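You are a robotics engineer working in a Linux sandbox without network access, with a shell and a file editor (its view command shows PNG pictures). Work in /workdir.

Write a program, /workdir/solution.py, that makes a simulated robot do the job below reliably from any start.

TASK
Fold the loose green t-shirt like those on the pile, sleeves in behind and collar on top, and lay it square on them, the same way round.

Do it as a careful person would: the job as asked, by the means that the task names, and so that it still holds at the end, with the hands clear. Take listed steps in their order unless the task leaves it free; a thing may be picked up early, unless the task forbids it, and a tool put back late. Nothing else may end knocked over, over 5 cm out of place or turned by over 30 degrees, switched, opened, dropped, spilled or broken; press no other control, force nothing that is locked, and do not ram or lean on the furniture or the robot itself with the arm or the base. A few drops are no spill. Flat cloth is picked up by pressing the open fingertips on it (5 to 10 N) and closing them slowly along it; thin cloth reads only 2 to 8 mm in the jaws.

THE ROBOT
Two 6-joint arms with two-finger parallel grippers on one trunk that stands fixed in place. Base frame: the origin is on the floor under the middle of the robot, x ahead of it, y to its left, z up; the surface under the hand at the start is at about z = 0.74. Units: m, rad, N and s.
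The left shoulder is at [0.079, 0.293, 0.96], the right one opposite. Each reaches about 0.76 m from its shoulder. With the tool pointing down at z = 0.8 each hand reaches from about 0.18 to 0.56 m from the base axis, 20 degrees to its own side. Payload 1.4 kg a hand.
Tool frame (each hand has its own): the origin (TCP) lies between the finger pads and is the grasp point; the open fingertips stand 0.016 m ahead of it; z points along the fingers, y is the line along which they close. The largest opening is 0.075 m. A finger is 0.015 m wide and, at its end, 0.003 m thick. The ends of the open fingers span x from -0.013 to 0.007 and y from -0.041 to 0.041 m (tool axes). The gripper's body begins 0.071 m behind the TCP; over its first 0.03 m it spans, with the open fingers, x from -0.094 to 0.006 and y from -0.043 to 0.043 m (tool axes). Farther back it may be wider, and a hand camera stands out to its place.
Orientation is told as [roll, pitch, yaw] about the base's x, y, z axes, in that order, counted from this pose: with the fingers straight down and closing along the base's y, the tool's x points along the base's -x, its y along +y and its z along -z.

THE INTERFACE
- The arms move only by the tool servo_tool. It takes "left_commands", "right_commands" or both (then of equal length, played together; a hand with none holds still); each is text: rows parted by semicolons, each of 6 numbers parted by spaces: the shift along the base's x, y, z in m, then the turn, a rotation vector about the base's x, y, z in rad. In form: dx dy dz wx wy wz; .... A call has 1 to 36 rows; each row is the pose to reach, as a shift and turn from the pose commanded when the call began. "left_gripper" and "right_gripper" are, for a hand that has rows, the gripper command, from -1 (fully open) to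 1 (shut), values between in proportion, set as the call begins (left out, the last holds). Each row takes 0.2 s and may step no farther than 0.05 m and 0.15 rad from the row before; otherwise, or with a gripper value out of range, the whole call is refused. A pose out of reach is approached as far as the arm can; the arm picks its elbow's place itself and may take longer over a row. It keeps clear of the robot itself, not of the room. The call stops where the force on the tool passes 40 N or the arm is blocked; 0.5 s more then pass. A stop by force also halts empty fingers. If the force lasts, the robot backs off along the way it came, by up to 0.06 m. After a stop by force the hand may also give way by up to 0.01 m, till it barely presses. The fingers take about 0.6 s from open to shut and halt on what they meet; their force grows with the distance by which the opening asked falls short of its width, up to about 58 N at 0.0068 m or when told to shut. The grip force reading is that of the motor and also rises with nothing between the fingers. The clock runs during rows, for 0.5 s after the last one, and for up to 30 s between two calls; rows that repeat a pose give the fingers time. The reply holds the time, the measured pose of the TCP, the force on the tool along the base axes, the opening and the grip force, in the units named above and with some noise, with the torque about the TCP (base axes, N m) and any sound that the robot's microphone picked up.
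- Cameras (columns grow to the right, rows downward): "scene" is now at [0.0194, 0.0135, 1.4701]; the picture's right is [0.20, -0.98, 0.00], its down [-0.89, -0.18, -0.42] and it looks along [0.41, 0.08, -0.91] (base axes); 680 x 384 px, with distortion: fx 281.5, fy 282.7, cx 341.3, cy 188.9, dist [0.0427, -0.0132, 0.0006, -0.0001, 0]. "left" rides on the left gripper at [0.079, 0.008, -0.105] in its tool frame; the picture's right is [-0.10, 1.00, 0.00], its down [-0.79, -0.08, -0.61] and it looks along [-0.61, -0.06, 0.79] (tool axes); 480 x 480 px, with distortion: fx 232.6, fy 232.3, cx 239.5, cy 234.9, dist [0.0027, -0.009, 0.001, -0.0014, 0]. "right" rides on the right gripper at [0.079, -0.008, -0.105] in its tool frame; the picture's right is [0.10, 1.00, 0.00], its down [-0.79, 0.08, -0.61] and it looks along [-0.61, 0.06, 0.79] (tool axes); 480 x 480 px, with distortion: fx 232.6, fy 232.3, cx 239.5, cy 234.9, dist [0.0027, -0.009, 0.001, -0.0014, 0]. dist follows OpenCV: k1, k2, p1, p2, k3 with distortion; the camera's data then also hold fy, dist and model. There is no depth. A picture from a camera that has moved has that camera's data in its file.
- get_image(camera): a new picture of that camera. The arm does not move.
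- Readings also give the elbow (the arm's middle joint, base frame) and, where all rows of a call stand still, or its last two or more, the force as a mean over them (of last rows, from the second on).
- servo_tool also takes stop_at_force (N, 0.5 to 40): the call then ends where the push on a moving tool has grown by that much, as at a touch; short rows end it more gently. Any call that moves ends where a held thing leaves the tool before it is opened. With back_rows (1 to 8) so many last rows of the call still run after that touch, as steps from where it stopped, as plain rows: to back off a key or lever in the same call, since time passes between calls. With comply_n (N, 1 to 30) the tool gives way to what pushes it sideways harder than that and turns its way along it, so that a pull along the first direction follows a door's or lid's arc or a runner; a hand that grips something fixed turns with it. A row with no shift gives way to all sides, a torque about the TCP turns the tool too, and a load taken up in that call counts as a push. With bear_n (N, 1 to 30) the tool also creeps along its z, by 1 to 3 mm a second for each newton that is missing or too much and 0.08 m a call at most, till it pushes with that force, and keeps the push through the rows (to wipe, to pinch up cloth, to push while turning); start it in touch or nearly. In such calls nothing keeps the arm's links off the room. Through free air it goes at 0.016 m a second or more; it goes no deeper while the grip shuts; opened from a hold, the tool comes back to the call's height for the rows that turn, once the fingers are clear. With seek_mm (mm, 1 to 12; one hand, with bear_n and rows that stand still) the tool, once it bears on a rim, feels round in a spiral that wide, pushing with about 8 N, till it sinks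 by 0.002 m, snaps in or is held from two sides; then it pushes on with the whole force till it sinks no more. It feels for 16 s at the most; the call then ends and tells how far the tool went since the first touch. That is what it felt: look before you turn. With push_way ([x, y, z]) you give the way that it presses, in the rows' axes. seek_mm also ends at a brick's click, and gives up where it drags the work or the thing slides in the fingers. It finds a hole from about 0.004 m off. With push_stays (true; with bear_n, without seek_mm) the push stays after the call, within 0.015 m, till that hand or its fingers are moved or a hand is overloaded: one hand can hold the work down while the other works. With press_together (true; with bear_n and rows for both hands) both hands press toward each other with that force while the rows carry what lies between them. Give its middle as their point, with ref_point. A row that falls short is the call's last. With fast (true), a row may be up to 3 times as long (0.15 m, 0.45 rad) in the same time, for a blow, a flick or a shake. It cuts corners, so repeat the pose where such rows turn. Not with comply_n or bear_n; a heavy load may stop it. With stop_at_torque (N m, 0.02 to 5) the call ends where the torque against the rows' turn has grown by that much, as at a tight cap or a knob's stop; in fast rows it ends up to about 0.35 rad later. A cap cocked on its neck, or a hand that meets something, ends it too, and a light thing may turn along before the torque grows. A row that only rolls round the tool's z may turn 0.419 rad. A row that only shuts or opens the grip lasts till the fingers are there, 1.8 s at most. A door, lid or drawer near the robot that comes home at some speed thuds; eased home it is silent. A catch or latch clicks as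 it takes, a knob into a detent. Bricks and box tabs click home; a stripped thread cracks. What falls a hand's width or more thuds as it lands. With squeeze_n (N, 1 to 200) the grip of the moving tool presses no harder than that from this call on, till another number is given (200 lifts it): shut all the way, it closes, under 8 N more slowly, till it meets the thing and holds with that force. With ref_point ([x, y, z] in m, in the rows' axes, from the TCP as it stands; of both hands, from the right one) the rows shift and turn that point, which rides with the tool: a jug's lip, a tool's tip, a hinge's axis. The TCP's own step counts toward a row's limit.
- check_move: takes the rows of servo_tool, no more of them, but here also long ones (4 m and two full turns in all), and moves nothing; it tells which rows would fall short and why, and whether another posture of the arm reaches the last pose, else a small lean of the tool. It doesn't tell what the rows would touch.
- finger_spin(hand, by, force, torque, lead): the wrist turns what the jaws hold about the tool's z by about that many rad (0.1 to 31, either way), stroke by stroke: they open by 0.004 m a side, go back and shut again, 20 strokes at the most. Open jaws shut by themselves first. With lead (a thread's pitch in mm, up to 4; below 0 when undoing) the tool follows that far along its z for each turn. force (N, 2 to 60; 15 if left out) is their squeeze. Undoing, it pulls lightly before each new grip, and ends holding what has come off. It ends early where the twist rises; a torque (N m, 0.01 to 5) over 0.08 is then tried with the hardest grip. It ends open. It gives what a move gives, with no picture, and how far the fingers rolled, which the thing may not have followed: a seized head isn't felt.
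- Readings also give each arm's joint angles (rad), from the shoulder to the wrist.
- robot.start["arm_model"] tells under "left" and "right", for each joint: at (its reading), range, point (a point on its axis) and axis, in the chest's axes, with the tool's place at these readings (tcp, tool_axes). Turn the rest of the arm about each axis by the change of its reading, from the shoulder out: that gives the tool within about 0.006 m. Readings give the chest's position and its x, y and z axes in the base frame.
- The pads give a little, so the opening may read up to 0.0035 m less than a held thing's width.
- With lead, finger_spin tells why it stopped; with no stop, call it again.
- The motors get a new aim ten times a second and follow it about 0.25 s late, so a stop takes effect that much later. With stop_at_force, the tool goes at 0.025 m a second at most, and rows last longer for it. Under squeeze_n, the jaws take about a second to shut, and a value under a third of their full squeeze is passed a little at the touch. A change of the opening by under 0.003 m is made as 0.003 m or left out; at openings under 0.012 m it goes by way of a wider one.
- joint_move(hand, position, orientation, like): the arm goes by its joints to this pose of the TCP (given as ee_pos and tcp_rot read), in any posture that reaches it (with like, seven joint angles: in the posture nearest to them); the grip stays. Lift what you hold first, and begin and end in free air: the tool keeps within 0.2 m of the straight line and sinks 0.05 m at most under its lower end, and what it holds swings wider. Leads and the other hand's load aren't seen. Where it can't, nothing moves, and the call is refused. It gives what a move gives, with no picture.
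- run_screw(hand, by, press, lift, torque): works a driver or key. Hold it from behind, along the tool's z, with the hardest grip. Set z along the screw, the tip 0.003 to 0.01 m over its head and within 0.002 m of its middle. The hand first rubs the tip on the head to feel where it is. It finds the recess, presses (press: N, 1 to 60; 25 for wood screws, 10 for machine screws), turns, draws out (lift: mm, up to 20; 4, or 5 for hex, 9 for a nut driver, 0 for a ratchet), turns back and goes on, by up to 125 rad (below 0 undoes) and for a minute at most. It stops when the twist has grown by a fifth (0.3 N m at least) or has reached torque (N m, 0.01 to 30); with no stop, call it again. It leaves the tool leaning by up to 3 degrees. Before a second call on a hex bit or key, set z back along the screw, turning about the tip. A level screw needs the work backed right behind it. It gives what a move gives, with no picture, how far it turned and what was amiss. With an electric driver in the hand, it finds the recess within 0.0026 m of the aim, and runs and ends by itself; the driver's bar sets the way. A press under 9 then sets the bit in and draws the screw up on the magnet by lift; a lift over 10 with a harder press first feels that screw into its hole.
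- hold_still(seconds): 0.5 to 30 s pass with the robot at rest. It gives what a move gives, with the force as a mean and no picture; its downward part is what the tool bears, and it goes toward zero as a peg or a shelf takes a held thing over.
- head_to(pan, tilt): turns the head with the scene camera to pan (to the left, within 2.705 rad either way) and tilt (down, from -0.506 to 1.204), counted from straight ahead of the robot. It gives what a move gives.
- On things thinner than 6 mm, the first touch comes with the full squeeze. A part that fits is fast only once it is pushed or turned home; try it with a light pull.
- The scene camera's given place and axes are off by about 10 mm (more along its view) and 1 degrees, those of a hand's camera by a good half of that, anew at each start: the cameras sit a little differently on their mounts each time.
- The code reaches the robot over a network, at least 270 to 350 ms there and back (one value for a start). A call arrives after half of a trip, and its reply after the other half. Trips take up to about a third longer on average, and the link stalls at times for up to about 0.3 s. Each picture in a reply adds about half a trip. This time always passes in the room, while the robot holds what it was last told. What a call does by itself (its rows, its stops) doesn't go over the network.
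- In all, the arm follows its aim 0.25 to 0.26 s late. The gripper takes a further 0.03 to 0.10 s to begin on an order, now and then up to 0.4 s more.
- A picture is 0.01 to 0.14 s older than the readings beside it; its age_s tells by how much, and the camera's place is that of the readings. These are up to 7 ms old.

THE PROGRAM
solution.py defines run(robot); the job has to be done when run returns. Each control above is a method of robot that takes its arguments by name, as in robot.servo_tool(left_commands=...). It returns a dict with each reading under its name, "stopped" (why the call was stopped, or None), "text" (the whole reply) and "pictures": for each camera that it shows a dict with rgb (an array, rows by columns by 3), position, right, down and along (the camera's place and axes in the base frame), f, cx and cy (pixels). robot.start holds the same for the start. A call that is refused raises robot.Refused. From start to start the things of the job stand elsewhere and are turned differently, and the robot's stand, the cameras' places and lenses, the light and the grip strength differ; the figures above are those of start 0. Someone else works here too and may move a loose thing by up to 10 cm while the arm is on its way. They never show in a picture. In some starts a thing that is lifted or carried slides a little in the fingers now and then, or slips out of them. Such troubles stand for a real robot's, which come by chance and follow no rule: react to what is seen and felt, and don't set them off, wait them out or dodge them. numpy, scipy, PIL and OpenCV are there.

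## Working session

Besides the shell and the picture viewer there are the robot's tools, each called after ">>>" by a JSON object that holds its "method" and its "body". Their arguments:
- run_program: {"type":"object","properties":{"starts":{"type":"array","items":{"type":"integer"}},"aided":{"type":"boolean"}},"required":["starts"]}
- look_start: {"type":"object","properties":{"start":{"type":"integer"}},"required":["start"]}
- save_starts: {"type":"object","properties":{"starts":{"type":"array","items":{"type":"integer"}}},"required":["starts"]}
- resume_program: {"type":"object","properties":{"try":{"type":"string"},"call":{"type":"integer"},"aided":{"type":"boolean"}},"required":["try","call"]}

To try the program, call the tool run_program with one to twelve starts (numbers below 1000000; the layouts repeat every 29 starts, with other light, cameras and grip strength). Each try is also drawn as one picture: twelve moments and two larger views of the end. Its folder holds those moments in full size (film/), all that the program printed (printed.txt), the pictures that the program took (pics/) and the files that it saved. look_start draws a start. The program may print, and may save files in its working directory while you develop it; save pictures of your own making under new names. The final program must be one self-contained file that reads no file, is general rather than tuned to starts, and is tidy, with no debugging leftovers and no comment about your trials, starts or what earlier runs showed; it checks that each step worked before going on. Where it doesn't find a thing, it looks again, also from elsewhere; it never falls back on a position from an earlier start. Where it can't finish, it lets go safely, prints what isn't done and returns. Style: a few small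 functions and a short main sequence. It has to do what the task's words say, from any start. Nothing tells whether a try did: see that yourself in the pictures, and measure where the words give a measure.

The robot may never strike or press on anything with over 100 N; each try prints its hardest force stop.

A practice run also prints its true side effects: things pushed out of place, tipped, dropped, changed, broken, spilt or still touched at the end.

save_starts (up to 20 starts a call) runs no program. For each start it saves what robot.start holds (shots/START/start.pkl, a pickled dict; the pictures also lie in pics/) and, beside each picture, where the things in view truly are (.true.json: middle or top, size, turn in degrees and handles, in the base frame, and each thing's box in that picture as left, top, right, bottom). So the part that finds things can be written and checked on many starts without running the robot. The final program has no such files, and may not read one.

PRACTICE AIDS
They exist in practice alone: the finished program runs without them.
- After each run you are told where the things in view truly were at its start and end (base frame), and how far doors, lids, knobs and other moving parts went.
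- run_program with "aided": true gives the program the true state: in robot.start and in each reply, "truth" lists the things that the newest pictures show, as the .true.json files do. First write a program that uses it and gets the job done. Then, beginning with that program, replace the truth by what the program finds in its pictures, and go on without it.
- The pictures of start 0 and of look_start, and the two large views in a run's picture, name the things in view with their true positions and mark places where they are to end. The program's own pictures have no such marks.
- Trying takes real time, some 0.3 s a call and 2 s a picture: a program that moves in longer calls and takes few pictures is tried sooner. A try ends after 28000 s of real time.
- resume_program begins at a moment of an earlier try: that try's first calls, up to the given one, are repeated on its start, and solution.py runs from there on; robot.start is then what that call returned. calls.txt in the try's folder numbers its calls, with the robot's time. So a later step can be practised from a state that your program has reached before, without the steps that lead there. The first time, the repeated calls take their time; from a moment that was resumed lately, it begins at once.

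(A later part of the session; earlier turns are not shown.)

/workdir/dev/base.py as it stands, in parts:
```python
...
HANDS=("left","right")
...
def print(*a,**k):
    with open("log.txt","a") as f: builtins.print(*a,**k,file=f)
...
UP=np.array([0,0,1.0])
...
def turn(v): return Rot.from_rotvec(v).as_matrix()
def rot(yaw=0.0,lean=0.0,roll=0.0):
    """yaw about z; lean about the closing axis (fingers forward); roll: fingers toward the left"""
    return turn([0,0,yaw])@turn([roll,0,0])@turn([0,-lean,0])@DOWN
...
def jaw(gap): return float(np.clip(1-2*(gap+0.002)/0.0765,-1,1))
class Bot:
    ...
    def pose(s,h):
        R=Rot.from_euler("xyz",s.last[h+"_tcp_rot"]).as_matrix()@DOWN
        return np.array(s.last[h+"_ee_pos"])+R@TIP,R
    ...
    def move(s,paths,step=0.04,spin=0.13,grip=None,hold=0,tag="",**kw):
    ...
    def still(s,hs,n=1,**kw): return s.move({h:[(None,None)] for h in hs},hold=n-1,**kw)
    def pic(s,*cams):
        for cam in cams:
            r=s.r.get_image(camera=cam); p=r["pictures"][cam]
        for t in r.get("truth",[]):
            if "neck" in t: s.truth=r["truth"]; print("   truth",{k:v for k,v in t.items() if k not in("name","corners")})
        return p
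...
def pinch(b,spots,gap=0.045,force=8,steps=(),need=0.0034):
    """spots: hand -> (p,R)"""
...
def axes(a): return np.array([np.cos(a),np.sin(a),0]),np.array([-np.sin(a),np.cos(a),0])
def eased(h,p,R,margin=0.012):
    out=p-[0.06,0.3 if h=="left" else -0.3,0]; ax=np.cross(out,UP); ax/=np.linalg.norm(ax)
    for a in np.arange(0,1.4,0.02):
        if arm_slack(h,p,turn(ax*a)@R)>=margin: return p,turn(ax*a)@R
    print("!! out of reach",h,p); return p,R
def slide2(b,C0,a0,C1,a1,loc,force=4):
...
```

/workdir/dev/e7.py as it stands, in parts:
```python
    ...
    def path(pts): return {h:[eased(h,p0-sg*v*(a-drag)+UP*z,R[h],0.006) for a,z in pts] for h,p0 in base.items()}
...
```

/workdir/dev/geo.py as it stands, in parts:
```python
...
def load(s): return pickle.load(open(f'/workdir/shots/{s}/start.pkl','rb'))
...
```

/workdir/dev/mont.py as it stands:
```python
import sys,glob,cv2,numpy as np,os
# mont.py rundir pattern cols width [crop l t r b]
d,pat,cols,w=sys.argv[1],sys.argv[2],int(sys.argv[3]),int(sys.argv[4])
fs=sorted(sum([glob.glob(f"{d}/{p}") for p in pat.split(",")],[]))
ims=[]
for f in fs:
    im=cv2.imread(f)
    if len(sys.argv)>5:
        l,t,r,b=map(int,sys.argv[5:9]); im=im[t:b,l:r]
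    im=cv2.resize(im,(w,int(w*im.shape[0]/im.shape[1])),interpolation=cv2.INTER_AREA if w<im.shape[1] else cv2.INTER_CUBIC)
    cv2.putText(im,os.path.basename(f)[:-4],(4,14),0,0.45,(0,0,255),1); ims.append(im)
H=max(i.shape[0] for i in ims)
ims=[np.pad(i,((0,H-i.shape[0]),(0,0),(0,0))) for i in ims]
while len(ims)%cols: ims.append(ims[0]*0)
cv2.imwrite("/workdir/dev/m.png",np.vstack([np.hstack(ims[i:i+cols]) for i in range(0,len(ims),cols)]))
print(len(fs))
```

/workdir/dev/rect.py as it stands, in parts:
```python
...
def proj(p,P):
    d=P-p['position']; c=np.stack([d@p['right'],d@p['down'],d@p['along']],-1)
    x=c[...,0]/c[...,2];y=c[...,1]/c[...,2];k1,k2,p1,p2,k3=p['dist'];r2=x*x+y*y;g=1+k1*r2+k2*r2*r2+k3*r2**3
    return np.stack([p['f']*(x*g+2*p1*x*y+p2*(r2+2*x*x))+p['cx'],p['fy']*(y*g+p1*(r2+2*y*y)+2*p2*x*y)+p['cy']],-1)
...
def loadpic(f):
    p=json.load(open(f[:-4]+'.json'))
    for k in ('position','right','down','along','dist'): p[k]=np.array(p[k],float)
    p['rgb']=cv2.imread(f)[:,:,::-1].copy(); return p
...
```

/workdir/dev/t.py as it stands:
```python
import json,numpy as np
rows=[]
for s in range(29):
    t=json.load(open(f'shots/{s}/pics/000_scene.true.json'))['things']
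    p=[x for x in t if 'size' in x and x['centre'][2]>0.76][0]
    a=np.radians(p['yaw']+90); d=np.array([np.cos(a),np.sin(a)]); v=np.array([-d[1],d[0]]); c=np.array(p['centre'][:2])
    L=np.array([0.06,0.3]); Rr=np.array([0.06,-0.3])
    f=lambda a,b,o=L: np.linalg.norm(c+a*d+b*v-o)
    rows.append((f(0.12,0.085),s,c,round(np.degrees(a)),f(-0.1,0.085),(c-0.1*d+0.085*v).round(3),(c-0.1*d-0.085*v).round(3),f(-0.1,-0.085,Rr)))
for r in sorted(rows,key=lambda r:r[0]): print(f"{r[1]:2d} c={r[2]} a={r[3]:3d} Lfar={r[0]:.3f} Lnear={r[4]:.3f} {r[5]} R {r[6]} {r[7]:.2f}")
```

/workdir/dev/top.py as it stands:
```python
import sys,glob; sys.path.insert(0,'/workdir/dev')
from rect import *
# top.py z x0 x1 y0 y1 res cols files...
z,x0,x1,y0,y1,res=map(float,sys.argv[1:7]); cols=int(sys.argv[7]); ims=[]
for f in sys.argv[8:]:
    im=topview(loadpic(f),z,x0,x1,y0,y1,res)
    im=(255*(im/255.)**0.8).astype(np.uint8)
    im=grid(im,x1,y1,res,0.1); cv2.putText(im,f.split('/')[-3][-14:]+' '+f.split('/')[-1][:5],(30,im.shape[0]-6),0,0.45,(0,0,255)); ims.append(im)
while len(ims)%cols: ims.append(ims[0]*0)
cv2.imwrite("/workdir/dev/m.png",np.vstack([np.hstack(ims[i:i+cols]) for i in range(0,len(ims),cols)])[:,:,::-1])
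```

View /workdir/dev/m.png

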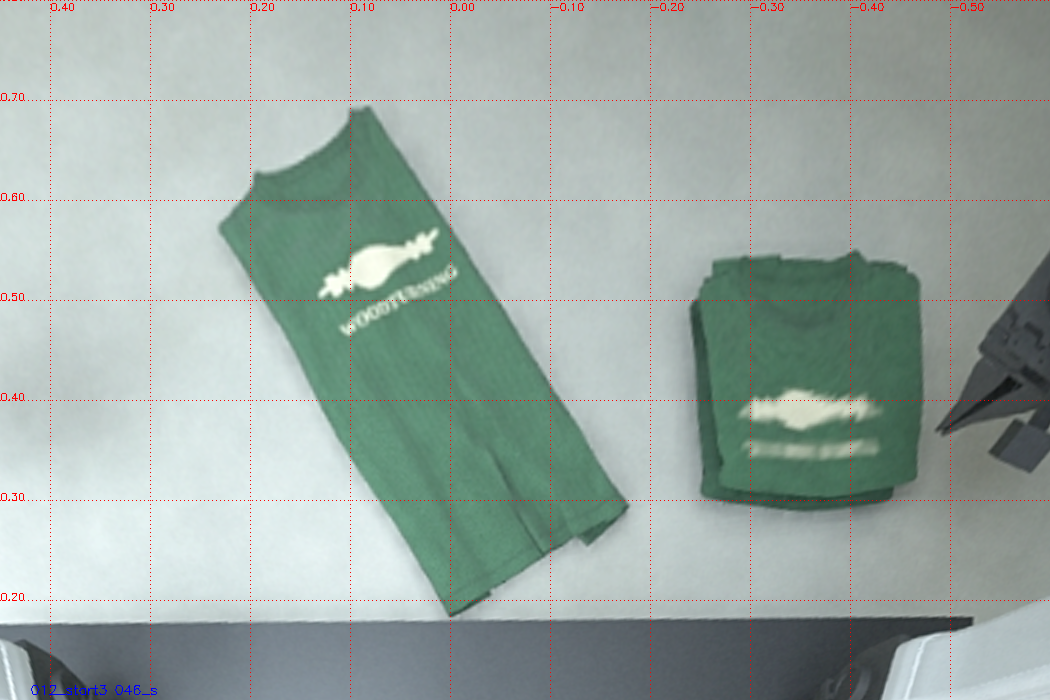

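```bash
cd /workdir; cat > dev/col.py <<'EOF'
import sys; sys.path.insert(0,'/workdir/dev')
from rect import *
for s in range(29):
    st=load(s); p=st['pictures']['scene']; T=json.load(open(f'shots/{s}/pics/000_scene.true.json'))['things']
    sh=[t for t in T if 'neck' in t][0]; pl=[t for t in T if 'yaw' in t]; pl.sort(key=lambda t:-t['centre'][2])
    im=p['rgb'].astype(float)
    c=np.array(sh['centre']); uv=proj(p,c+[-0.12,0,0]).round().astype(int)
    g=np.median(im[uv[1]-6:uv[1]+6,uv[0]-6:uv[0]+6].reshape(-1,3),0)
    uv=proj(p,c+[0.32,0,0]).round().astype(int); w=np.median(im[max(uv[1]-4,0):uv[1]+4,uv[0]-6:uv[0]+6].reshape(-1,3),0)
    oc=np.array(sh['own_corners']); hem=(oc[0]+oc[1])/2
    t=pl[0]; a=np.radians(t['yaw']+90); u=np.array([np.cos(a),np.sin(a)]); v=np.array([-u[1],u[0]]); C=np.array(t['centre'][:2])
    nl=C-0.10*u+0.09*v; nr=C-0.10*u-0.09*v
    print(s,'shirt',g.astype(int),'table',w.astype(int),'hem',hem[:2].round(2),'pile',C,round(t['yaw']+90),'nl',nl.round(2),round(np.hypot(*(nl-[0.06,0.3])),2),'nr',nr.round(2),round(np.hypot(*(nr-[0.06,-0.3])),2))
EOF
python3 dev/col.py
```

```text
0 shirt [ 68 106  80] table [164 169 158] hem [0.19 0.03] pile [ 0.274 -0.411] 4 nl [ 0.17 -0.33] 0.64 nr [ 0.18 -0.51] 0.24
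1 shirt [ 74 115  90] table [187 196 188] hem [0.29 0.12] pile [ 0.444 -0.317] -4 nl [ 0.35 -0.22] 0.6 nr [ 0.34 -0.4 ] 0.3
2 shirt [ 72 109  84] table [195 198 187] hem [0.22 0.13] pile [ 0.428 -0.303] 13 nl [ 0.31 -0.24] 0.59 nr [ 0.35 -0.41] 0.31
3 shirt [ 71 115  92] table [173 186 182] hem [0.19 0.15] pile [ 0.418 -0.345] 1 nl [ 0.32 -0.26] 0.61 nr [ 0.32 -0.44] 0.29
4 shirt [58 93 70] table [143 152 143] hem [ 0.25 -0.03] pile [ 0.427 -0.472] 21 nl [ 0.3  -0.42] 0.76 nr [ 0.37 -0.59] 0.42
5 shirt [54 84 66] table [148 152 148] hem [0.3  0.22] pile [ 0.416 -0.337] 13 nl [ 0.3  -0.27] 0.62 nr [ 0.34 -0.45] 0.32
6 shirt [55 99 81] table [142 168 168] hem [ 0.23 -0.02] pile [ 0.365 -0.396] 30 nl [ 0.23 -0.37] 0.69 nr [ 0.32 -0.52] 0.35
7 shirt [54 84 61] table [153 156 142] hem [0.3  0.07] pile [ 0.423 -0.335] 13 nl [ 0.31 -0.27] 0.62 nr [ 0.35 -0.45] 0.32
8 shirt [ 67 104  80] table [166 173 165] hem [0.21 0.06] pile [ 0.398 -0.412] 30 nl [ 0.27 -0.38] 0.71 nr [ 0.36 -0.54] 0.38
9 shirt [59 87 63] table [161 158 143] hem [0.21 0.04] pile [ 0.316 -0.299] -5 nl [ 0.22 -0.2 ] 0.53 nr [ 0.21 -0.38] 0.17
10 shirt [ 89 141 111] table [211 224 214] hem [0.24 0.05] pile [ 0.402 -0.302] 6 nl [ 0.29 -0.22] 0.57 nr [ 0.31 -0.4 ] 0.27
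11 shirt [55 87 63] table [157 163 148] hem [0.23 0.04] pile [ 0.328 -0.374] 34 nl [ 0.19 -0.36] 0.67 nr [ 0.3 -0.5] 0.31
12 shirt [58 98 80] table [180 197 198] hem [0.26 0.12] pile [ 0.464 -0.288] -17 nl [ 0.39 -0.17] 0.58 nr [ 0.34 -0.34] 0.29
13 shirt [61 99 81] table [53 58 61] hem [ 0.22 -0.1 ] pile [ 0.288 -0.448] 0 nl [ 0.19 -0.36] 0.67 nr [ 0.19 -0.54] 0.27
14 shirt [ 64 104  85] table [180 194 195] hem [ 0.21 -0.08] pile [ 0.36  -0.545] -11 nl [ 0.28 -0.44] 0.77 nr [ 0.24 -0.61] 0.36
15 shirt [ 71 108  83] table [191 196 185] hem [0.24 0.05] pile [ 0.395 -0.311] -17 nl [ 0.33 -0.2 ] 0.56 nr [ 0.27 -0.37] 0.22
16 shirt [ 70 110  86] table [204 212 203] hem [0.25 0.06] pile [ 0.424 -0.391] -9 nl [ 0.34 -0.29] 0.65 nr [ 0.31 -0.46] 0.3
17 shirt [59 91 71] table [159 162 156] hem [0.29 0.05] pile [ 0.4   -0.306] -7 nl [ 0.31 -0.2 ] 0.56 nr [ 0.29 -0.38] 0.24
18 shirt [ 72 113  88] table [169 175 169] hem [0.2  0.04] pile [ 0.295 -0.428] 22 nl [ 0.17 -0.38] 0.69 nr [ 0.24 -0.55] 0.3
19 shirt [ 73 105  73] table [202 194 167] hem [0.2  0.06] pile [ 0.378 -0.414] -21 nl [ 0.32 -0.29] 0.65 nr [ 0.25 -0.46] 0.25
20 shirt [56 95 83] table [143 160 169] hem [0.22 0.1 ] pile [ 0.472 -0.345] -4 nl [ 0.38 -0.25] 0.63 nr [ 0.37 -0.43] 0.33
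21 shirt [ 86 129  93] table [200 202 181] hem [0.22 0.08] pile [ 0.309 -0.29 ] 9 nl [ 0.2  -0.22] 0.53 nr [ 0.22 -0.39] 0.19
22 shirt [54 90 75] table [143 154 155] hem [0.19 0.11] pile [ 0.355 -0.37 ] 10 nl [ 0.24 -0.3 ] 0.63 nr [ 0.27 -0.48] 0.28
23 shirt [ 69 105  80] table [187 190 180] hem [0.26 0.03] pile [ 0.46  -0.434] 10 nl [ 0.35 -0.36] 0.72 nr [ 0.38 -0.54] 0.4
24 shirt [ 85 131 101] table [214 221 210] hem [0.24 0.07] pile [ 0.411 -0.358] -1 nl [ 0.31 -0.27] 0.62 nr [ 0.31 -0.45] 0.29
25 shirt [54 83 65] table [156 159 153] hem [0.19 0.06] pile [ 0.317 -0.401] -5 nl [ 0.23 -0.3 ] 0.62 nr [ 0.21 -0.48] 0.24
26 shirt [ 69 102  77] table [184 183 171] hem [0.21 0.05] pile [ 0.311 -0.365] 19 nl [ 0.19 -0.31] 0.63 nr [ 0.25 -0.48] 0.26
27 shirt [61 98 76] table [167 174 166] hem [0.21 0.06] pile [ 0.358 -0.348] -12 nl [ 0.28 -0.24] 0.58 nr [ 0.24 -0.42] 0.21
28 shirt [ 81 128  99] table [188 195 186] hem [0.2  0.04] pile [ 0.405 -0.43 ] 21 nl [ 0.28 -0.38] 0.72 nr [ 0.34 -0.55] 0.38
```

```bash
cd /workdir; cat > dev/see.py <<'EOF'
RES=0.002; X1=0.95; Y1=0.65; X0=0.08; Y0=-0.80
def project(p,P):
    d=P-p["position"]; c=np.stack([d@p["right"],d@p["down"],d@p["along"]],-1)
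    x=c[...,0]/c[...,2];y=c[...,1]/c[...,2];k1,k2,p1,p2,k3=p["dist"];r2=x*x+y*y;g=1+k1*r2+k2*r2*r2+k3*r2**3
    return np.stack([p["f"]*(x*g+2*p1*x*y+p2*(r2+2*x*x))+p["cx"],p["fy"]*(y*g+p1*(r2+2*y*y)+2*p2*x*y)+p["cy"]],-1)
def onplane(p,uv,z):
    K=np.array([[p["f"],0,p["cx"]],[0,p["fy"],p["cy"]],[0,0,1]])
    n=cv2.undistortPoints(np.array(uv,float).reshape(-1,1,2),K,np.array(p["dist"],float)).reshape(-1,2)
    r=n[:,:1]*p["right"]+n[:,1:]*p["down"]+p["along"]
    return p["position"]+r*((z-p["position"][2])/r[:,2:])
def green(rgb,up=3):
    im=cv2.resize(cv2.GaussianBlur(rgb.astype(np.float32),(0,0),0.6),None,fx=up,fy=up,interpolation=cv2.INTER_LINEAR)
    s=im.sum(2); white=np.median(im[s>np.percentile(s,75)],0); im=im/white+0.02
    return (im[...,0]<0.82*im[...,1])&(im[...,2]<0.95*im[...,1])
def outlines(p,z,up=3):
    m=cv2.morphologyEx(green(p["rgb"],up).astype(np.uint8),cv2.MORPH_OPEN,np.ones((5,5),np.uint8))
    cs,_=cv2.findContours(m,cv2.RETR_EXTERNAL,cv2.CHAIN_APPROX_NONE)
    return [onplane(p,(c[:,0]+0.5)/up-0.5,z) for c in cs if cv2.contourArea(c)>1500*up*up]
def strip_pose(p,C,a):
    o=min(outlines(p,0.746),key=lambda o:np.linalg.norm(o.mean(0)-C))
    for k in range(3):
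        u,v=axes(a); U=(o-C)@u; V=(o-C)@v; lo,hi=np.percentile(U,[1,99])
        mid=(U>lo+0.05)&(U<hi-0.06); v0=np.median(V)
        f=[np.polyfit(U[mid&(s*(V-V.mean())>0)],V[mid&(s*(V-V.mean())>0)],1) for s in (1,-1)]
        sl,off=(f[0]+f[1])/2
        hem=np.median(U[(U<lo+0.05)&(abs(V-off)<0.06)]); neck=np.median(U[(U>hi-0.05)&(abs(V-off)<0.03)])
        C=C+v*off+u*(hem+neck)/2; a+=np.arctan(sl)
    print("strip",C.round(3),np.degrees(a).round(1),"len",round(neck-hem,3),"width",(f[0][1]-f[1][1]).round(3),"taper",(f[0][0]-f[1][0]).round(3))
    return C,a
EOF
cat > dev/e10.py <<'EOF'
def half_fold(b,C,a,P,ap,gap=0.06,force=8):
    u,v=axes(a); G=0.08; ridge=gap/2
    side={"left":1,"right":-1}
    R0={"left":rot(a-np.pi/2,0.6),"right":rot(a-np.pi/2,-0.15)}
    pinch(b,{h:eased(h,C+side[h]*G*v,R0[h],0.003) for h in HANDS},gap=gap,force=force)
    def at(M,ang,z):
        uu,vv=axes(ang); out={}
        for h in HANDS:
            p=M+side[h]*G*vv; p[2]=z
            out[h]=eased(h,p,turn([0,0,ang-a])@R0[h],0.008)
        return out
    def path(pts): return {h:[at(*q)[h] for q in pts] for h in HANDS}
    r=b.move(path([(C,a,0.77),(C,a,0.88),(C,a,1.0),(C,a,1.06)]),step=0.03,hold=1,tag="lift")
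    b.pic("scene")
    if r["stopped"]: raise Abort
    up,vp=axes(ap); top=0.785; L=0.25-ridge
    M=lambda s: P+up*s
    b.move(path([(C+(M(0.10)-C)*k,a+(ap-a)*k,1.06) for k in (0.33,0.66,1)]),step=0.03,hold=2,tag="carry")
    b.pic("scene")
    b.move(path([(M(0.10),ap,top+L-0.005),(M(0.085),ap,top+L-0.03),(M(0.0),ap,top+0.11),(M(-0.07),ap,top+0.045),(M(-0.122+ridge),ap,top+0.018)]),step=0.02,hold=1,tag="lay")
    b.pic("scene")
    b.still(HANDS,1,grip=jaw(0.03),tag="open")
    b.move({h:[(b.pose(h)[0]+0.08*UP,None)] for h in HANDS},tag="up")
def run(robot):
    b=Bot(robot)
    C=np.array([0.42,0.125,0.745]); a=np.radians(83)
    C1=np.array([0.43,-0.01,0.745])
    slide2(b,C,a,C1,np.radians(22),{"left":(0.13,0.05,-1.2),"right":(-0.13,-0.05,-1.2)})
    b.move({"left":[([0.33,0.38,0.88],rot(-0.9))],"right":[([0.3,-0.38,0.9],rot(-0.9))]},step=0.048)
    p=b.pic("scene")
    C,a=strip_pose(p,C1,np.radians(25))
    neck=np.array([t for t in b.truth if "neck" in t][0]["neck"]); off=neck-(C+0.242*axes(a)[0]); off[2]=0; print("off",off)
    C=C+off*[1,0,0]; C[2]=0.745
    try: half_fold(b,C,a,np.array([0.418,-0.345,0.78]),np.radians(1))
    except Abort: print("ABORT")
    b.move({"left":[([0.3,0.1,0.95],rot(-0.9))],"right":[([0.25,-0.62,0.95],rot(-1.2))]},step=0.048)
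    b.pic("scene")
EOF
cat dev/base.py dev/see.py > /tmp/t.py; cat >> /tmp/t.py <<'EOF'
import sys; sys.path.insert(0,'/workdir/dev')
from rect import loadpic
print=builtins.print
strip_pose(loadpic('/workdir/runs/012_start3/pics/046_scene.png'),np.array([0.44,0.03,0.745]),0.45)
EOF
python3 /tmp/t.py; cat dev/base.py dev/see.py dev/e10.py > solution.py
```

```text
strip [0.436 0.034 0.745] 31.5 len 0.461 width 0.199 taper -0.043
```

```bash
cd /workdir; sed -i 's|C=C+off\*\[1,0,0\]|C=C+axes(a)[0]*(off@axes(a)[0])|' dev/e10.py; cat dev/base.py dev/see.py dev/e10.py > solution.py
```

```text
(no output)
```

>>> {"method": "resume_program", "body": {"try": "010_start3", "call": 27, "aided": true}}

```text
start 3: the program ran to its end; ended at 110 s after 20 calls; force stops 0; side effects: none; picture: runs/013_start3/film.png
truly, at the start (base frame, m): green t-shirt middle [0.448, 0.156, 0.742], its own corners (two of the hem, then the upper outer ends) [[0.181, 0.327, 0.742], [0.197, -0.037, 0.743], [0.587, -0.112, 0.743], [0.563, 0.436, 0.743]], the middle of its top edge [0.672, 0.166, 0.742], 100% lying open; folded green t-shirt middle [0.418, -0.345, 0.771], turned -89.0 degrees; folded green t-shirt middle [0.412, -0.339, 0.75], turned -91.0 degrees
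truly, at the end (base frame, m): green t-shirt middle [0.414, -0.355, 0.796], its own corners (two of the hem, then the upper outer ends) [[0.498, -0.28, 0.787], [0.509, -0.458, 0.757], [0.476, -0.348, 0.79], [0.445, -0.35, 0.786]], the middle of its top edge [0.535, -0.366, 0.783], 30% lying open; folded green t-shirt middle [0.418, -0.345, 0.771], turned -89.0 degrees; folded green t-shirt middle [0.412, -0.339, 0.75], turned -91.0 degrees
```

```bash
cd /workdir; cat runs/013_start3/log.txt | cut -c1-260; ls runs/013_start3/pics; python3 dev/mont.py runs/013_start3 'pics/*scene.png' 2 900 200 0 680 330
```

```text
[above] t=67.0  | l [0.387 0.258 0.757] e [ 1 -2  4] [0 0 0] F [-0.8, 0.5, 0.0] gap 0.0013 | r [ 0.448 -0.011  0.75 ] e [-6 -1 -3] [0 0 0] F [2.1, 1.3, -0.1] gap 0.002
[bear] t=69.1  | l [0.387 0.258 0.749] e [ 0  0 -9] [0 0 0] F [-1.1, 0.4, 1.8] gap 0.0013 | r [ 0.449 -0.011  0.745] e [ 0  0 -5] [0 0 0] F [-0.5, -0.3, 3.8] gap 0.002
[bear] t=70.3  | l [0.387 0.258 0.747] e [ 0  0 -2] [0 0 0] F [-0.1, 0.0, 4.4] gap 0.0013 | r [ 0.448 -0.011  0.745] e [0 0 0] [0 0 0] F [0.9, 0.6, 5.1] gap 0.0022
[slide] t=74.4  | l [0.529 0.093 0.744] e [-3  8 -2] [2 1 0] F [-3.4, 3.3, 4.3] gap 0.0012 | r [ 0.338 -0.096  0.743] e [10  9 -1] [ 2 -2  0] F [1.7, 0.4, 6.1] gap 0.0019
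[up] t=75.8  | l [0.535 0.079 0.799] e [ 4 -6 -6] [-1 -1  0] F [-0.8, -0.1, -1.4] gap 0.0013 | r [ 0.318 -0.116  0.802] e [-10 -11  -3] [-2  2  0] F [0.0, 0.1, -0.7] gap 0.002
[] t=78.2  | l [0.33  0.376 0.882] e [ 0 -4  2] [-1  0  0] F [1.8, 0.6, 0.6] gap 0.0013 | r [ 0.299 -0.379  0.901] e [-1  1  1] [-1  0  0] F [-1.4, 1.4, -0.4] gap 0.002
   truth {'centre': [0.459, 0.005, 0.747], 'top_z': 0.765, 'own_corners': [[0.207, -0.057, 0.742], [0.249, -0.16, 0.742], [0.541, 0.082, 0.745], [0.587, 0.021, 0.741]], 'lies_open': 0.53, 'neck': [0.664, 0.086, 0.742]}
strip [ 0.436 -0.004  0.745] 27.6 len 0.46 width 0.201 taper -0.062
off [ 0.01344535 -0.02237305  0.        ]
[above] t=82.3  | l [0.401 0.071 0.752] e [1 3 1] [1 0 0] F [-0.2, -0.3, 1.4] gap 0.0612 | r [ 0.478 -0.073  0.755] e [3 1 4] [0 0 0] F [-0.4, -0.1, 1.4] gap 0.061
[bear] t=84.4  | l [0.405 0.066 0.741] e [  4  -5 -12] [-1 -1  0] F [-0.8, 1.0, 7.8] gap 0.0611 | r [ 0.477 -0.071  0.744] e [ -1   2 -11] [1 0 0] F [-2.2, -2.2, 8.4] gap 0.061
[shut] t=90.3  | l [0.41  0.062 0.739] e [ 5 -4 -1] [-1 -1  0] F [-1.8, 1.0, 10.4] gap 0.0074 | r [ 0.476 -0.067  0.744] e [0 4 0] [1 0 0] F [-1.7, -2.2, 9.2] gap 0.0073
[lift] t=93.7  | l [0.389 0.074 1.055] e [-12   5  -5] [2 2 0] F [-0.9, -0.1, -1.6] gap 0.0074 | r [ 0.472 -0.079  1.049] e [ -3  -6 -11] [-2  0 -1] F [-2.1, 0.6, -2.1] gap 0.0071
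   truth {'centre': [0.432, -0.005, 0.957], 'top_z': 1.08, 'own_corners': [[0.371, 0.067, 0.846], [0.471, -0.079, 0.822], [0.436, 0.015, 0.899], [0.427, -0.003, 0.895]], 'lies_open': 0.09, 'neck': [0.463, -0.016, 0.837]}
[carry] t=98.3  | l [ 0.519 -0.257  1.054] e [ 2  6 -6] [1 2 0] F [-1.4, 0.9, 0.7] gap 0.0072 | r [ 0.521 -0.421  1.062] e [1 3 2] [0 0 0] F [-2.4, 2.3, -1.1] gap 0.0071
   truth {'centre': [0.52, -0.348, 0.97], 'top_z': 1.087, 'own_corners': [[0.503, -0.28, 0.856], [0.523, -0.438, 0.837], [0.511, -0.33, 0.906], [0.503, -0.34, 0.909]], 'lies_open': 0.09, 'neck': [0.532, -0.37, 0.852]}
[lay] t=103.7  | l [ 0.326 -0.271  0.808] e [ 1 -4  5] [-1 -1 -1] F [0.5, -0.9, 0.5] gap 0.0071 | r [ 0.333 -0.429  0.804] e [ 6 -2  1] [ 0 -1  0] F [0.9, 0.3, 1.3] gap 0.007
   truth {'centre': [0.414, -0.355, 0.798], 'top_z': 0.83, 'own_corners': [[0.498, -0.28, 0.788], [0.51, -0.459, 0.759], [0.476, -0.348, 0.791], [0.445, -0.35, 0.786]], 'lies_open': 0.28, 'neck': [0.535, -0.366, 0.783]}
[open] t=105.4  | l [ 0.326 -0.271  0.808] e [0 0 0] [0 0 0] F [1.1, -1.5, -0.3] gap 0.0311 | r [ 0.332 -0.428  0.804] e [-1  0  0] [0 0 0] F [0.0, -0.3, -0.5] gap 0.031
[up] t=106.8  | l [ 0.327 -0.272  0.872] e [  1  -1 -15] [-1  0  0] F [0.0, 1.5, -0.4] gap 0.0311 | r [ 0.33  -0.427  0.881] e [-2  1 -3] [0 0 0] F [-1.0, 0.0, -1.0] gap 0.031
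      >> left hand out of reach, approached as far as the arm can: row 2 (row 2: the arm is stretched; short by 0.019 m and 0.0 rad)
[] t=109.3  | l [0.299 0.099 0.947] e [-1 -1 -3] [0 1 0] F [-0.6, 0.5, -0.3] gap 0.0311 | r [ 0.252 -0.622  0.951] e [ 2 -2  1] [0 0 0] F [-2.1, 4.0, -2.4] gap 0.031
   truth {'centre': [0.414, -0.355, 0.796], 'top_z': 0.821, 'own_corners': [[0.498, -0.28, 0.787], [0.509, -0.458, 0.757], [0.476, -0.348, 0.79], [0.445, -0.35, 0.786]], 'lies_open': 0.3, 'neck': [0.535, -0.366, 0.783]}
037_scene.json
037_scene.png
046_scene.json
046_scene.png
053_scene.json
053_scene.png
055_scene.json
055_scene.png
057_scene.json
057_scene.png
061_scene.json
061_scene.png
6
```

View /workdir/dev/m.png

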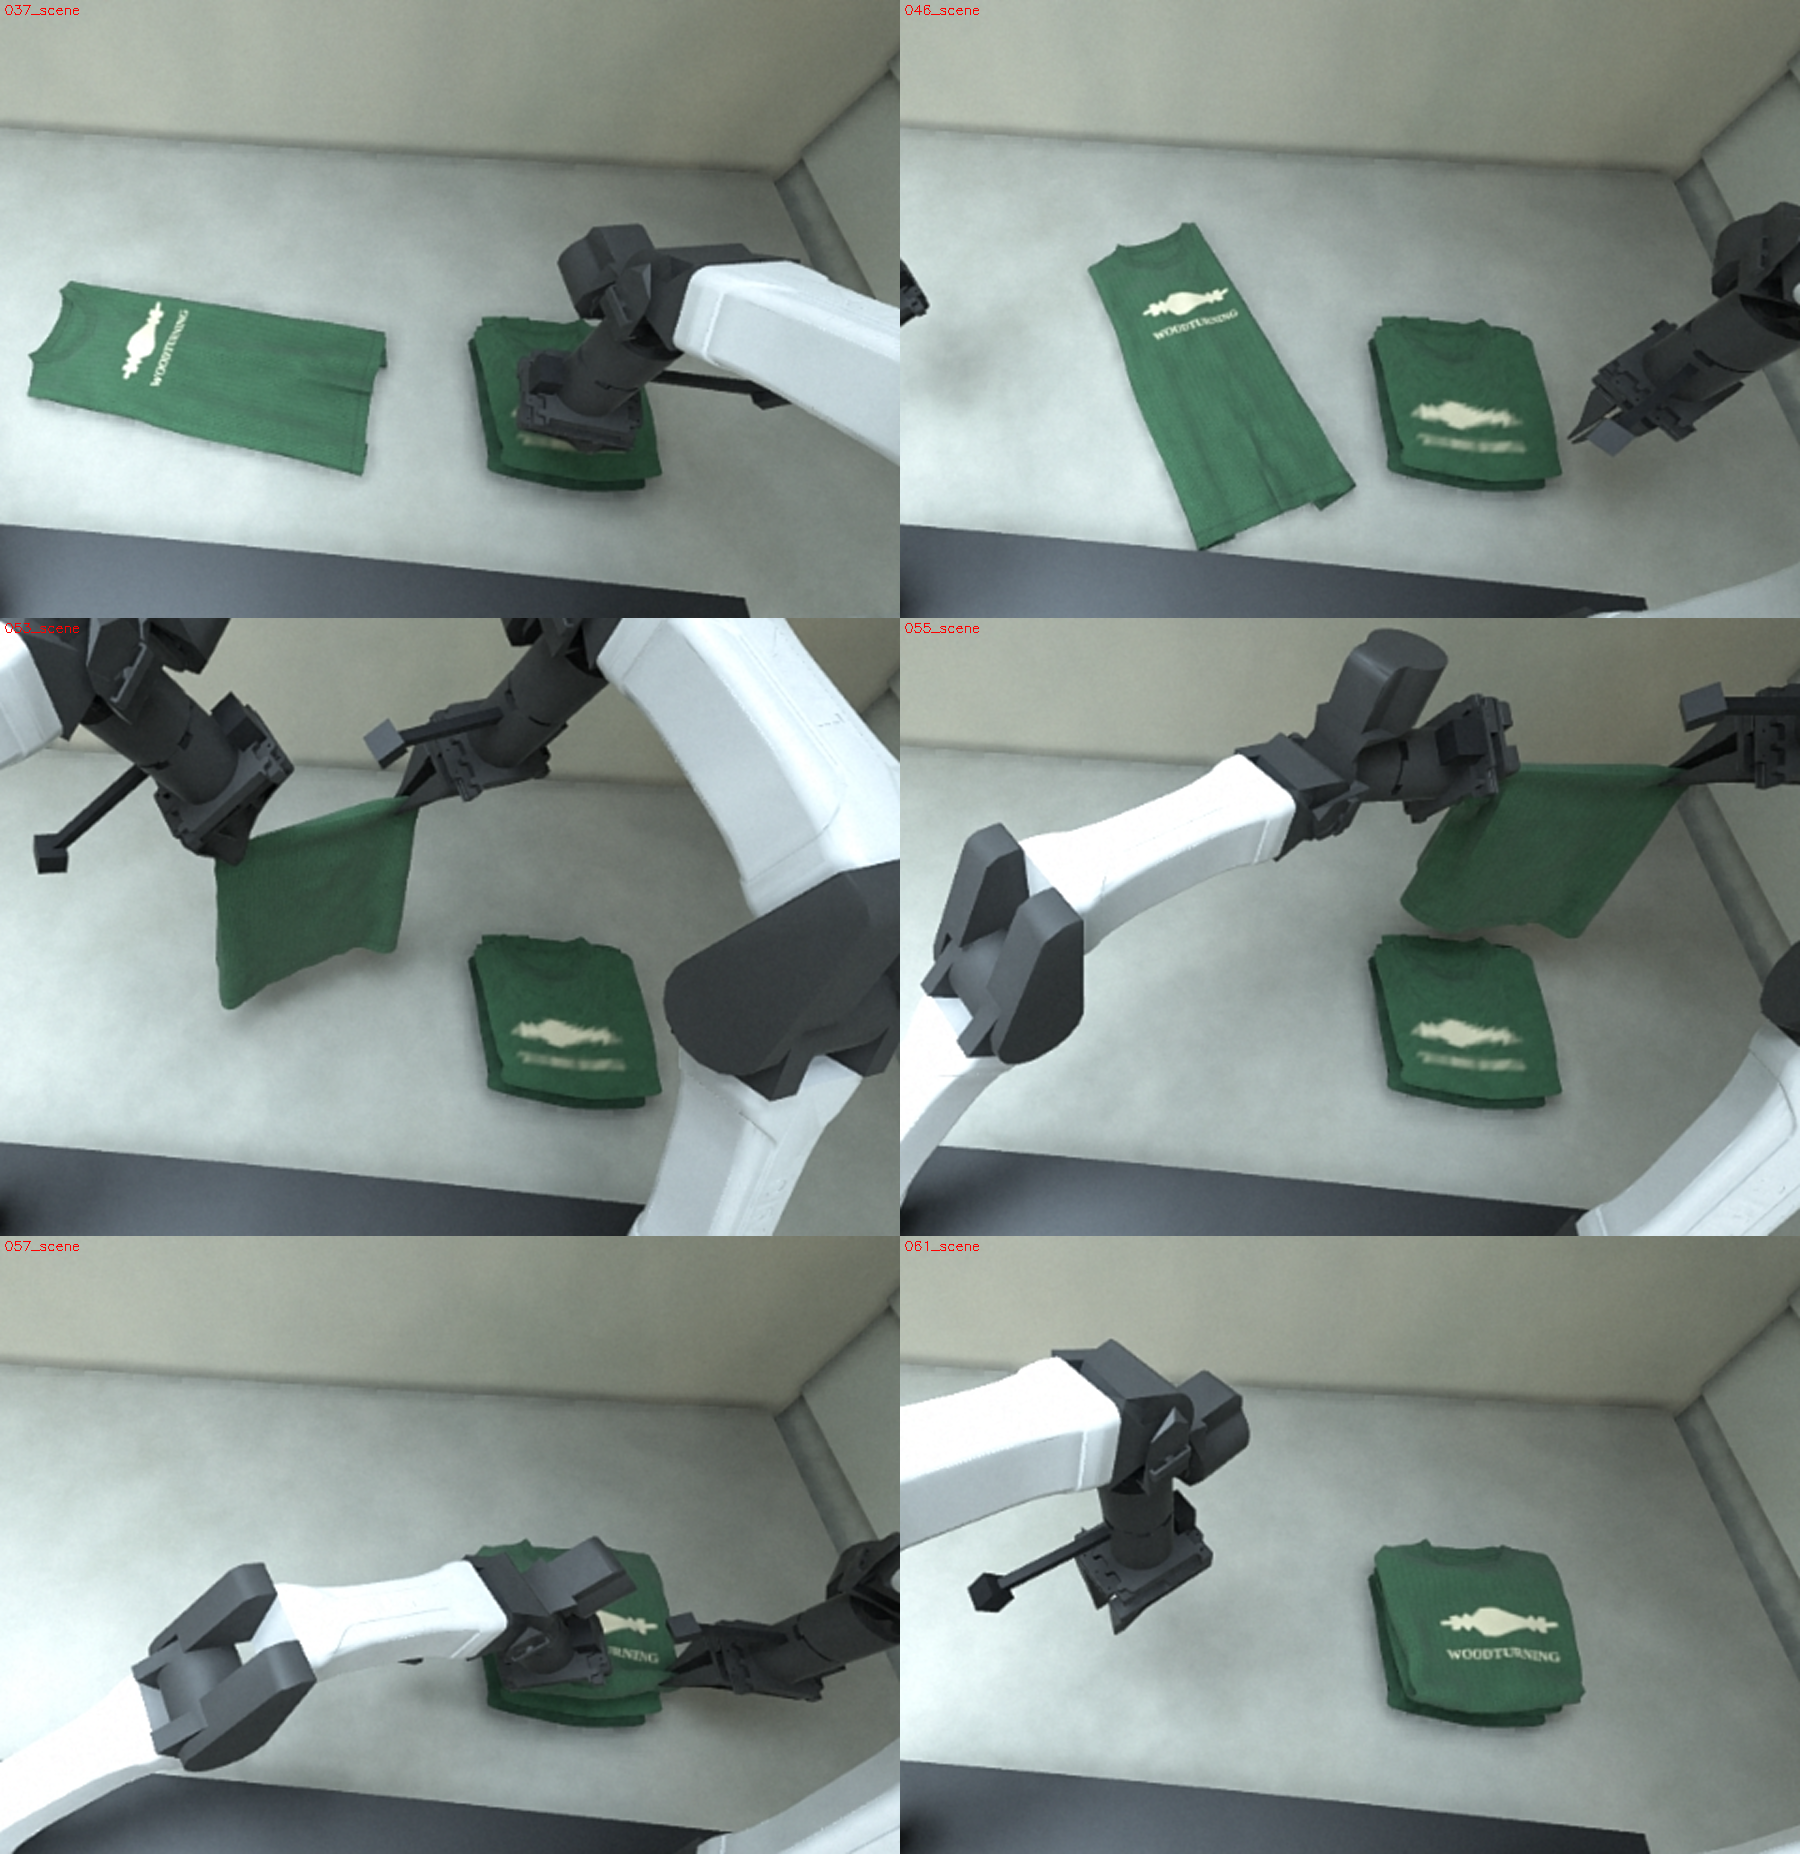

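View /workdir/runs/013_start3/film.png

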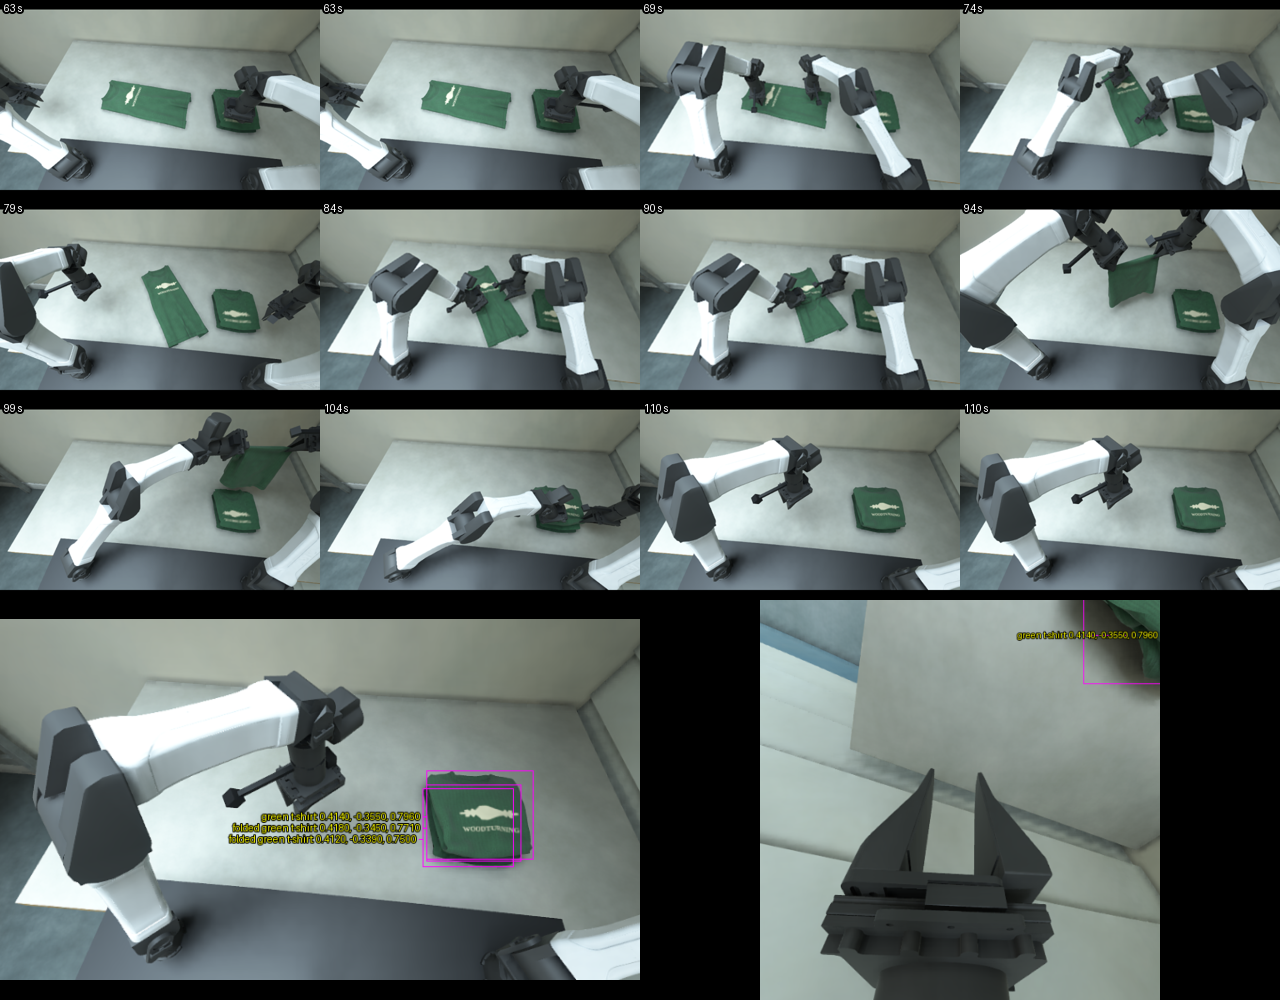

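```bash
cd /workdir; python3 dev/top.py 0.785 0.25 0.6 -0.52 -0.18 0.0005 2 runs/013_start3/pics/046_scene.png runs/013_start3/pics/061_scene.png; cp dev/m.png /tmp/a.png; python3 dev/mont.py runs/013_start3 'pics/053_scene.png,pics/055_scene.png' 2 680 270 30 660 240; python3 -c "
import cv2,numpy as np
a=cv2.imread('/tmp/a.png');b=cv2.imread('/workdir/dev/m.png');b=cv2.resize(b,(a.shape[1],b.shape[0]));cv2.imwrite('/workdir/dev/m.png',np.vstack([a,b]))"; cat runs/013_start3/calls.txt | tail -22
```

```text
2
26 62.6 s servo_tool
27 63.0 s get_image
28 67.0 s servo_tool
29 69.1 s servo_tool
30 70.3 s servo_tool
31 74.4 s servo_tool
32 75.8 s servo_tool
33 78.2 s servo_tool
34 78.6 s get_image
35 82.3 s servo_tool
36 84.4 s servo_tool
37 90.3 s servo_tool
38 93.7 s servo_tool
39 94.0 s get_image
40 98.3 s servo_tool
41 98.7 s get_image
42 103.7 s servo_tool
43 104.0 s get_image
44 105.4 s servo_tool
45 106.8 s servo_tool
46 109.3 s servo_tool
47 109.8 s get_image
```

View /workdir/dev/m.png

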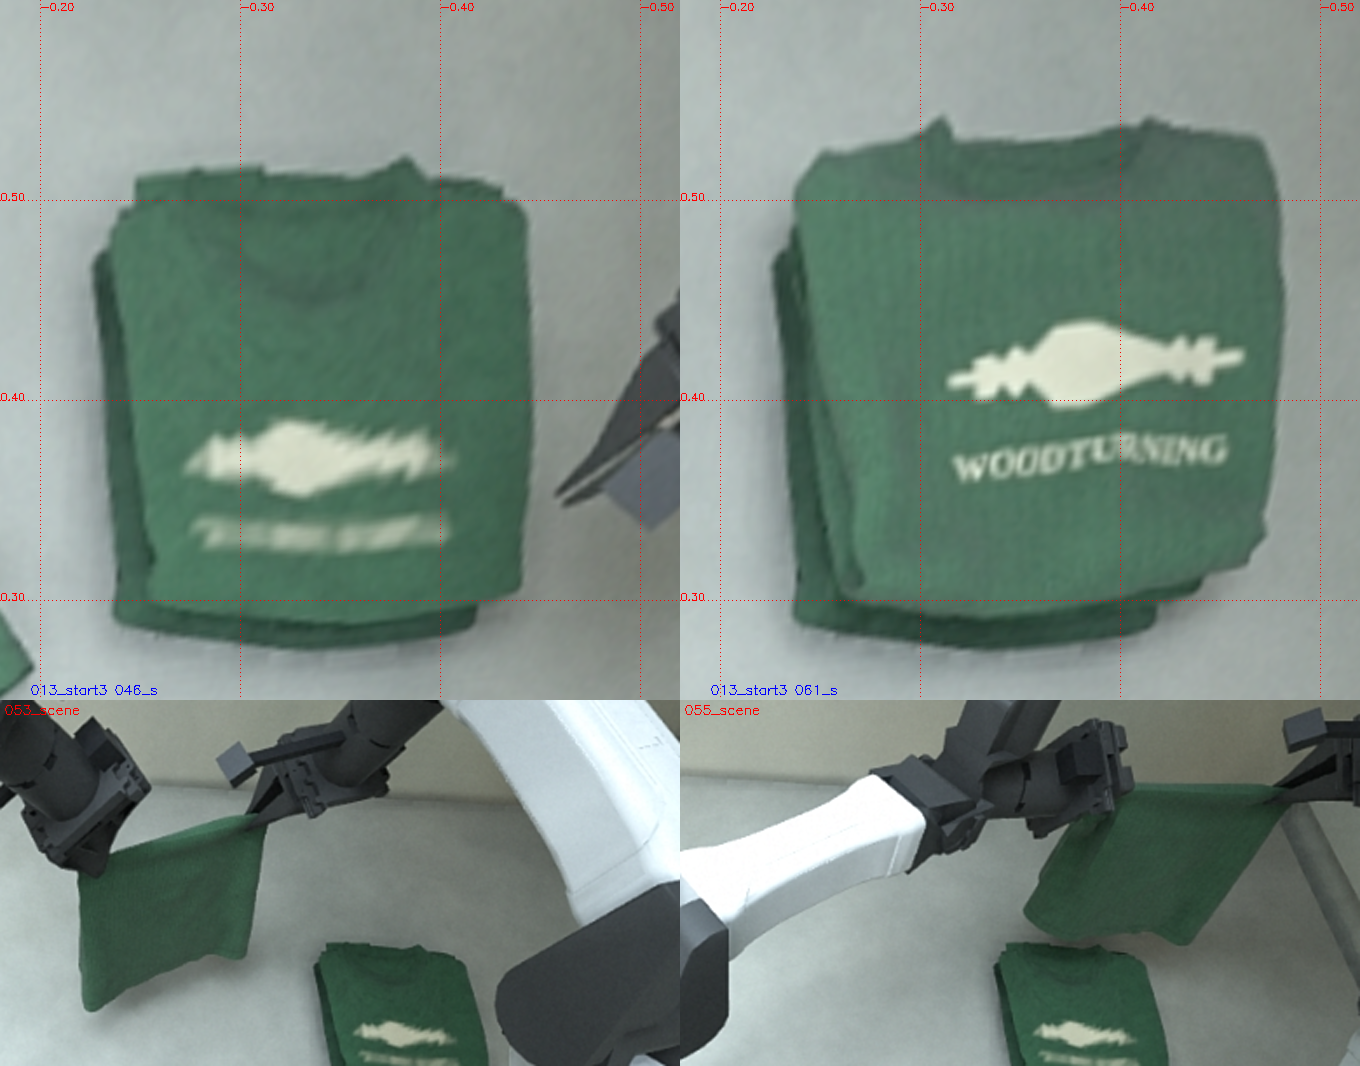

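```bash
cd /workdir; cat > dev/e11.py <<'EOF'
def views(b):
    b.move({"left":[([0.40,-0.10,0.90],rot(-1.5,0.5)),([0.40,-0.16,0.765],rot(-1.5,0.6))],"right":[([0.33,-0.58,0.9],rot(0.6,0.3)),([0.36,-0.53,0.77],rot(1.0,0.6))]},step=0.048,tag="view")
    b.pic("left","right")
def run(robot):
    b=Bot(robot)
    views(b)
    b.move({"left":[([0.40,-0.10,0.90],rot(-1.5,0.5))],"right":[([0.36,-0.53,0.87],rot(0.5,0.0))]},step=0.048,grip=jaw(0.06),tag="view")
    for x,y in ((0.33,-0.40),(0.33,-0.29),(0.40,-0.29),(0.40,-0.40),(0.47,-0.40),(0.47,-0.29)):
        b.move({"right":[([x,y,0.83],rot(0)),([x,y,0.79],rot(0)),([x,y,0.79],rot(0)),([x,y,0.83],rot(0))]},step=0.03,tag="pat")
    b.move({"right":[([0.33,-0.58,0.9],rot(0.6,0.3))]},step=0.048)
    b.pic("scene")
    views(b)
EOF
cat dev/base.py dev/see.py dev/e11.py > solution.py
```

```text
(no output)
```

>>> {"method": "resume_program", "body": {"try": "013_start3", "call": 47, "aided": true}}

```text
start 3: the program ran to its end; ended at 139 s after 15 calls; force stops 0; side effects: none; picture: runs/014_start3/film.png
truly, at the start (base frame, m): green t-shirt middle [0.448, 0.156, 0.742], its own corners (two of the hem, then the upper outer ends) [[0.181, 0.327, 0.742], [0.197, -0.037, 0.743], [0.587, -0.112, 0.743], [0.563, 0.436, 0.743]], the middle of its top edge [0.672, 0.166, 0.742], 100% lying open; folded green t-shirt middle [0.418, -0.345, 0.771], turned -89.0 degrees; folded green t-shirt middle [0.412, -0.339, 0.75], turned -91.0 degrees
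truly, at the end (base frame, m): green t-shirt middle [0.413, -0.356, 0.793], its own corners (two of the hem, then the upper outer ends) [[0.501, -0.282, 0.787], [0.508, -0.457, 0.755], [0.478, -0.348, 0.788], [0.444, -0.35, 0.786]], the middle of its top edge [0.537, -0.365, 0.783], 30% lying open; folded green t-shirt middle [0.412, -0.339, 0.75], turned -91.0 degrees; folded green t-shirt middle [0.418, -0.345, 0.771], turned -89.0 degrees
```

```bash
cd /workdir; cat runs/014_start3/log.txt | cut -c1-260; ls runs/014_start3/pics; python3 dev/mont.py runs/014_start3 'pics/06[2-9]*t.png,pics/0[7-9]*t.png' 2 720 0 0 480 360
```

```text
[view] t=114.4  | l [ 0.399 -0.156  0.761] e [-1  4 -4] [1 0 0] F [-2.7, 4.2, 0.1] gap 0.0311 | r [ 0.358 -0.528  0.773] e [-2  2  3] [0 0 0] F [-1.4, 0.8, 1.0] gap 0.031
   truth {'centre': [0.414, -0.355, 0.796], 'top_z': 0.821, 'own_corners': [[0.498, -0.28, 0.787], [0.509, -0.458, 0.757], [0.476, -0.348, 0.79], [0.445, -0.35, 0.786]], 'lies_open': 0.3, 'neck': [0.535, -0.366, 0.783]}
[view] t=117.7  | l [ 0.397 -0.101  0.902] e [-3 -1  2] [-1  0  0] F [-1.8, 0.3, -1.8] gap 0.0611 | r [ 0.36  -0.531  0.869] e [ 0 -1 -1] [ 0 -1  1] F [-2.9, 1.4, -0.9] gap 0.061
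[pat] t=120.6  | r [ 0.33  -0.401  0.829] e [ 0 -1 -1] [0 0 0] F [-1.0, 0.2, -1.1] gap 0.061
[pat] t=123.3  | r [ 0.329 -0.287  0.829] e [-1  3 -1] [0 0 0] F [-0.1, -0.1, -2.2] gap 0.061
[pat] t=125.8  | r [ 0.399 -0.291  0.831] e [-1 -1  1] [0 0 0] F [0.1, 0.1, -1.2] gap 0.061
[pat] t=128.4  | r [ 0.4   -0.402  0.827] e [ 0 -2 -3] [0 0 0] F [-0.3, 0.8, -1.2] gap 0.061
[pat] t=130.8  | r [ 0.469 -0.402  0.831] e [-1 -2  1] [0 0 0] F [2.9, -0.6, -1.1] gap 0.061
[pat] t=133.5  | r [ 0.471 -0.287  0.828] e [ 1  3 -2] [0 0 0] F [0.5, -0.2, -2.3] gap 0.061
[] t=135.7  | r [ 0.332 -0.583  0.905] e [ 2 -3  5] [0 0 0] F [-1.2, 2.1, -1.4] gap 0.061
   truth {'centre': [0.413, -0.356, 0.793], 'top_z': 0.814, 'own_corners': [[0.501, -0.282, 0.787], [0.508, -0.457, 0.755], [0.478, -0.348, 0.788], [0.444, -0.35, 0.786]], 'lies_open': 0.3, 'neck': [0.537, -0.365, 0.783]}
[view] t=138.1  | l [ 0.4   -0.157  0.765] e [0 3 0] [1 0 0] F [-2.8, 2.2, 1.7] gap 0.0611 | r [ 0.361 -0.528  0.772] e [1 2 2] [0 1 0] F [-1.1, 1.7, 0.8] gap 0.061
   truth {'centre': [0.413, -0.356, 0.793], 'top_z': 0.814, 'own_corners': [[0.501, -0.282, 0.787], [0.508, -0.457, 0.755], [0.478, -0.348, 0.788], [0.444, -0.35, 0.786]], 'lies_open': 0.3, 'neck': [0.537, -0.365, 0.783]}
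065_scene.json
065_scene.png
067_left.json
067_left.png
068_right.json
068_right.png
080_scene.json
080_scene.png
082_left.json
082_left.png
083_right.json
083_right.png
4
```

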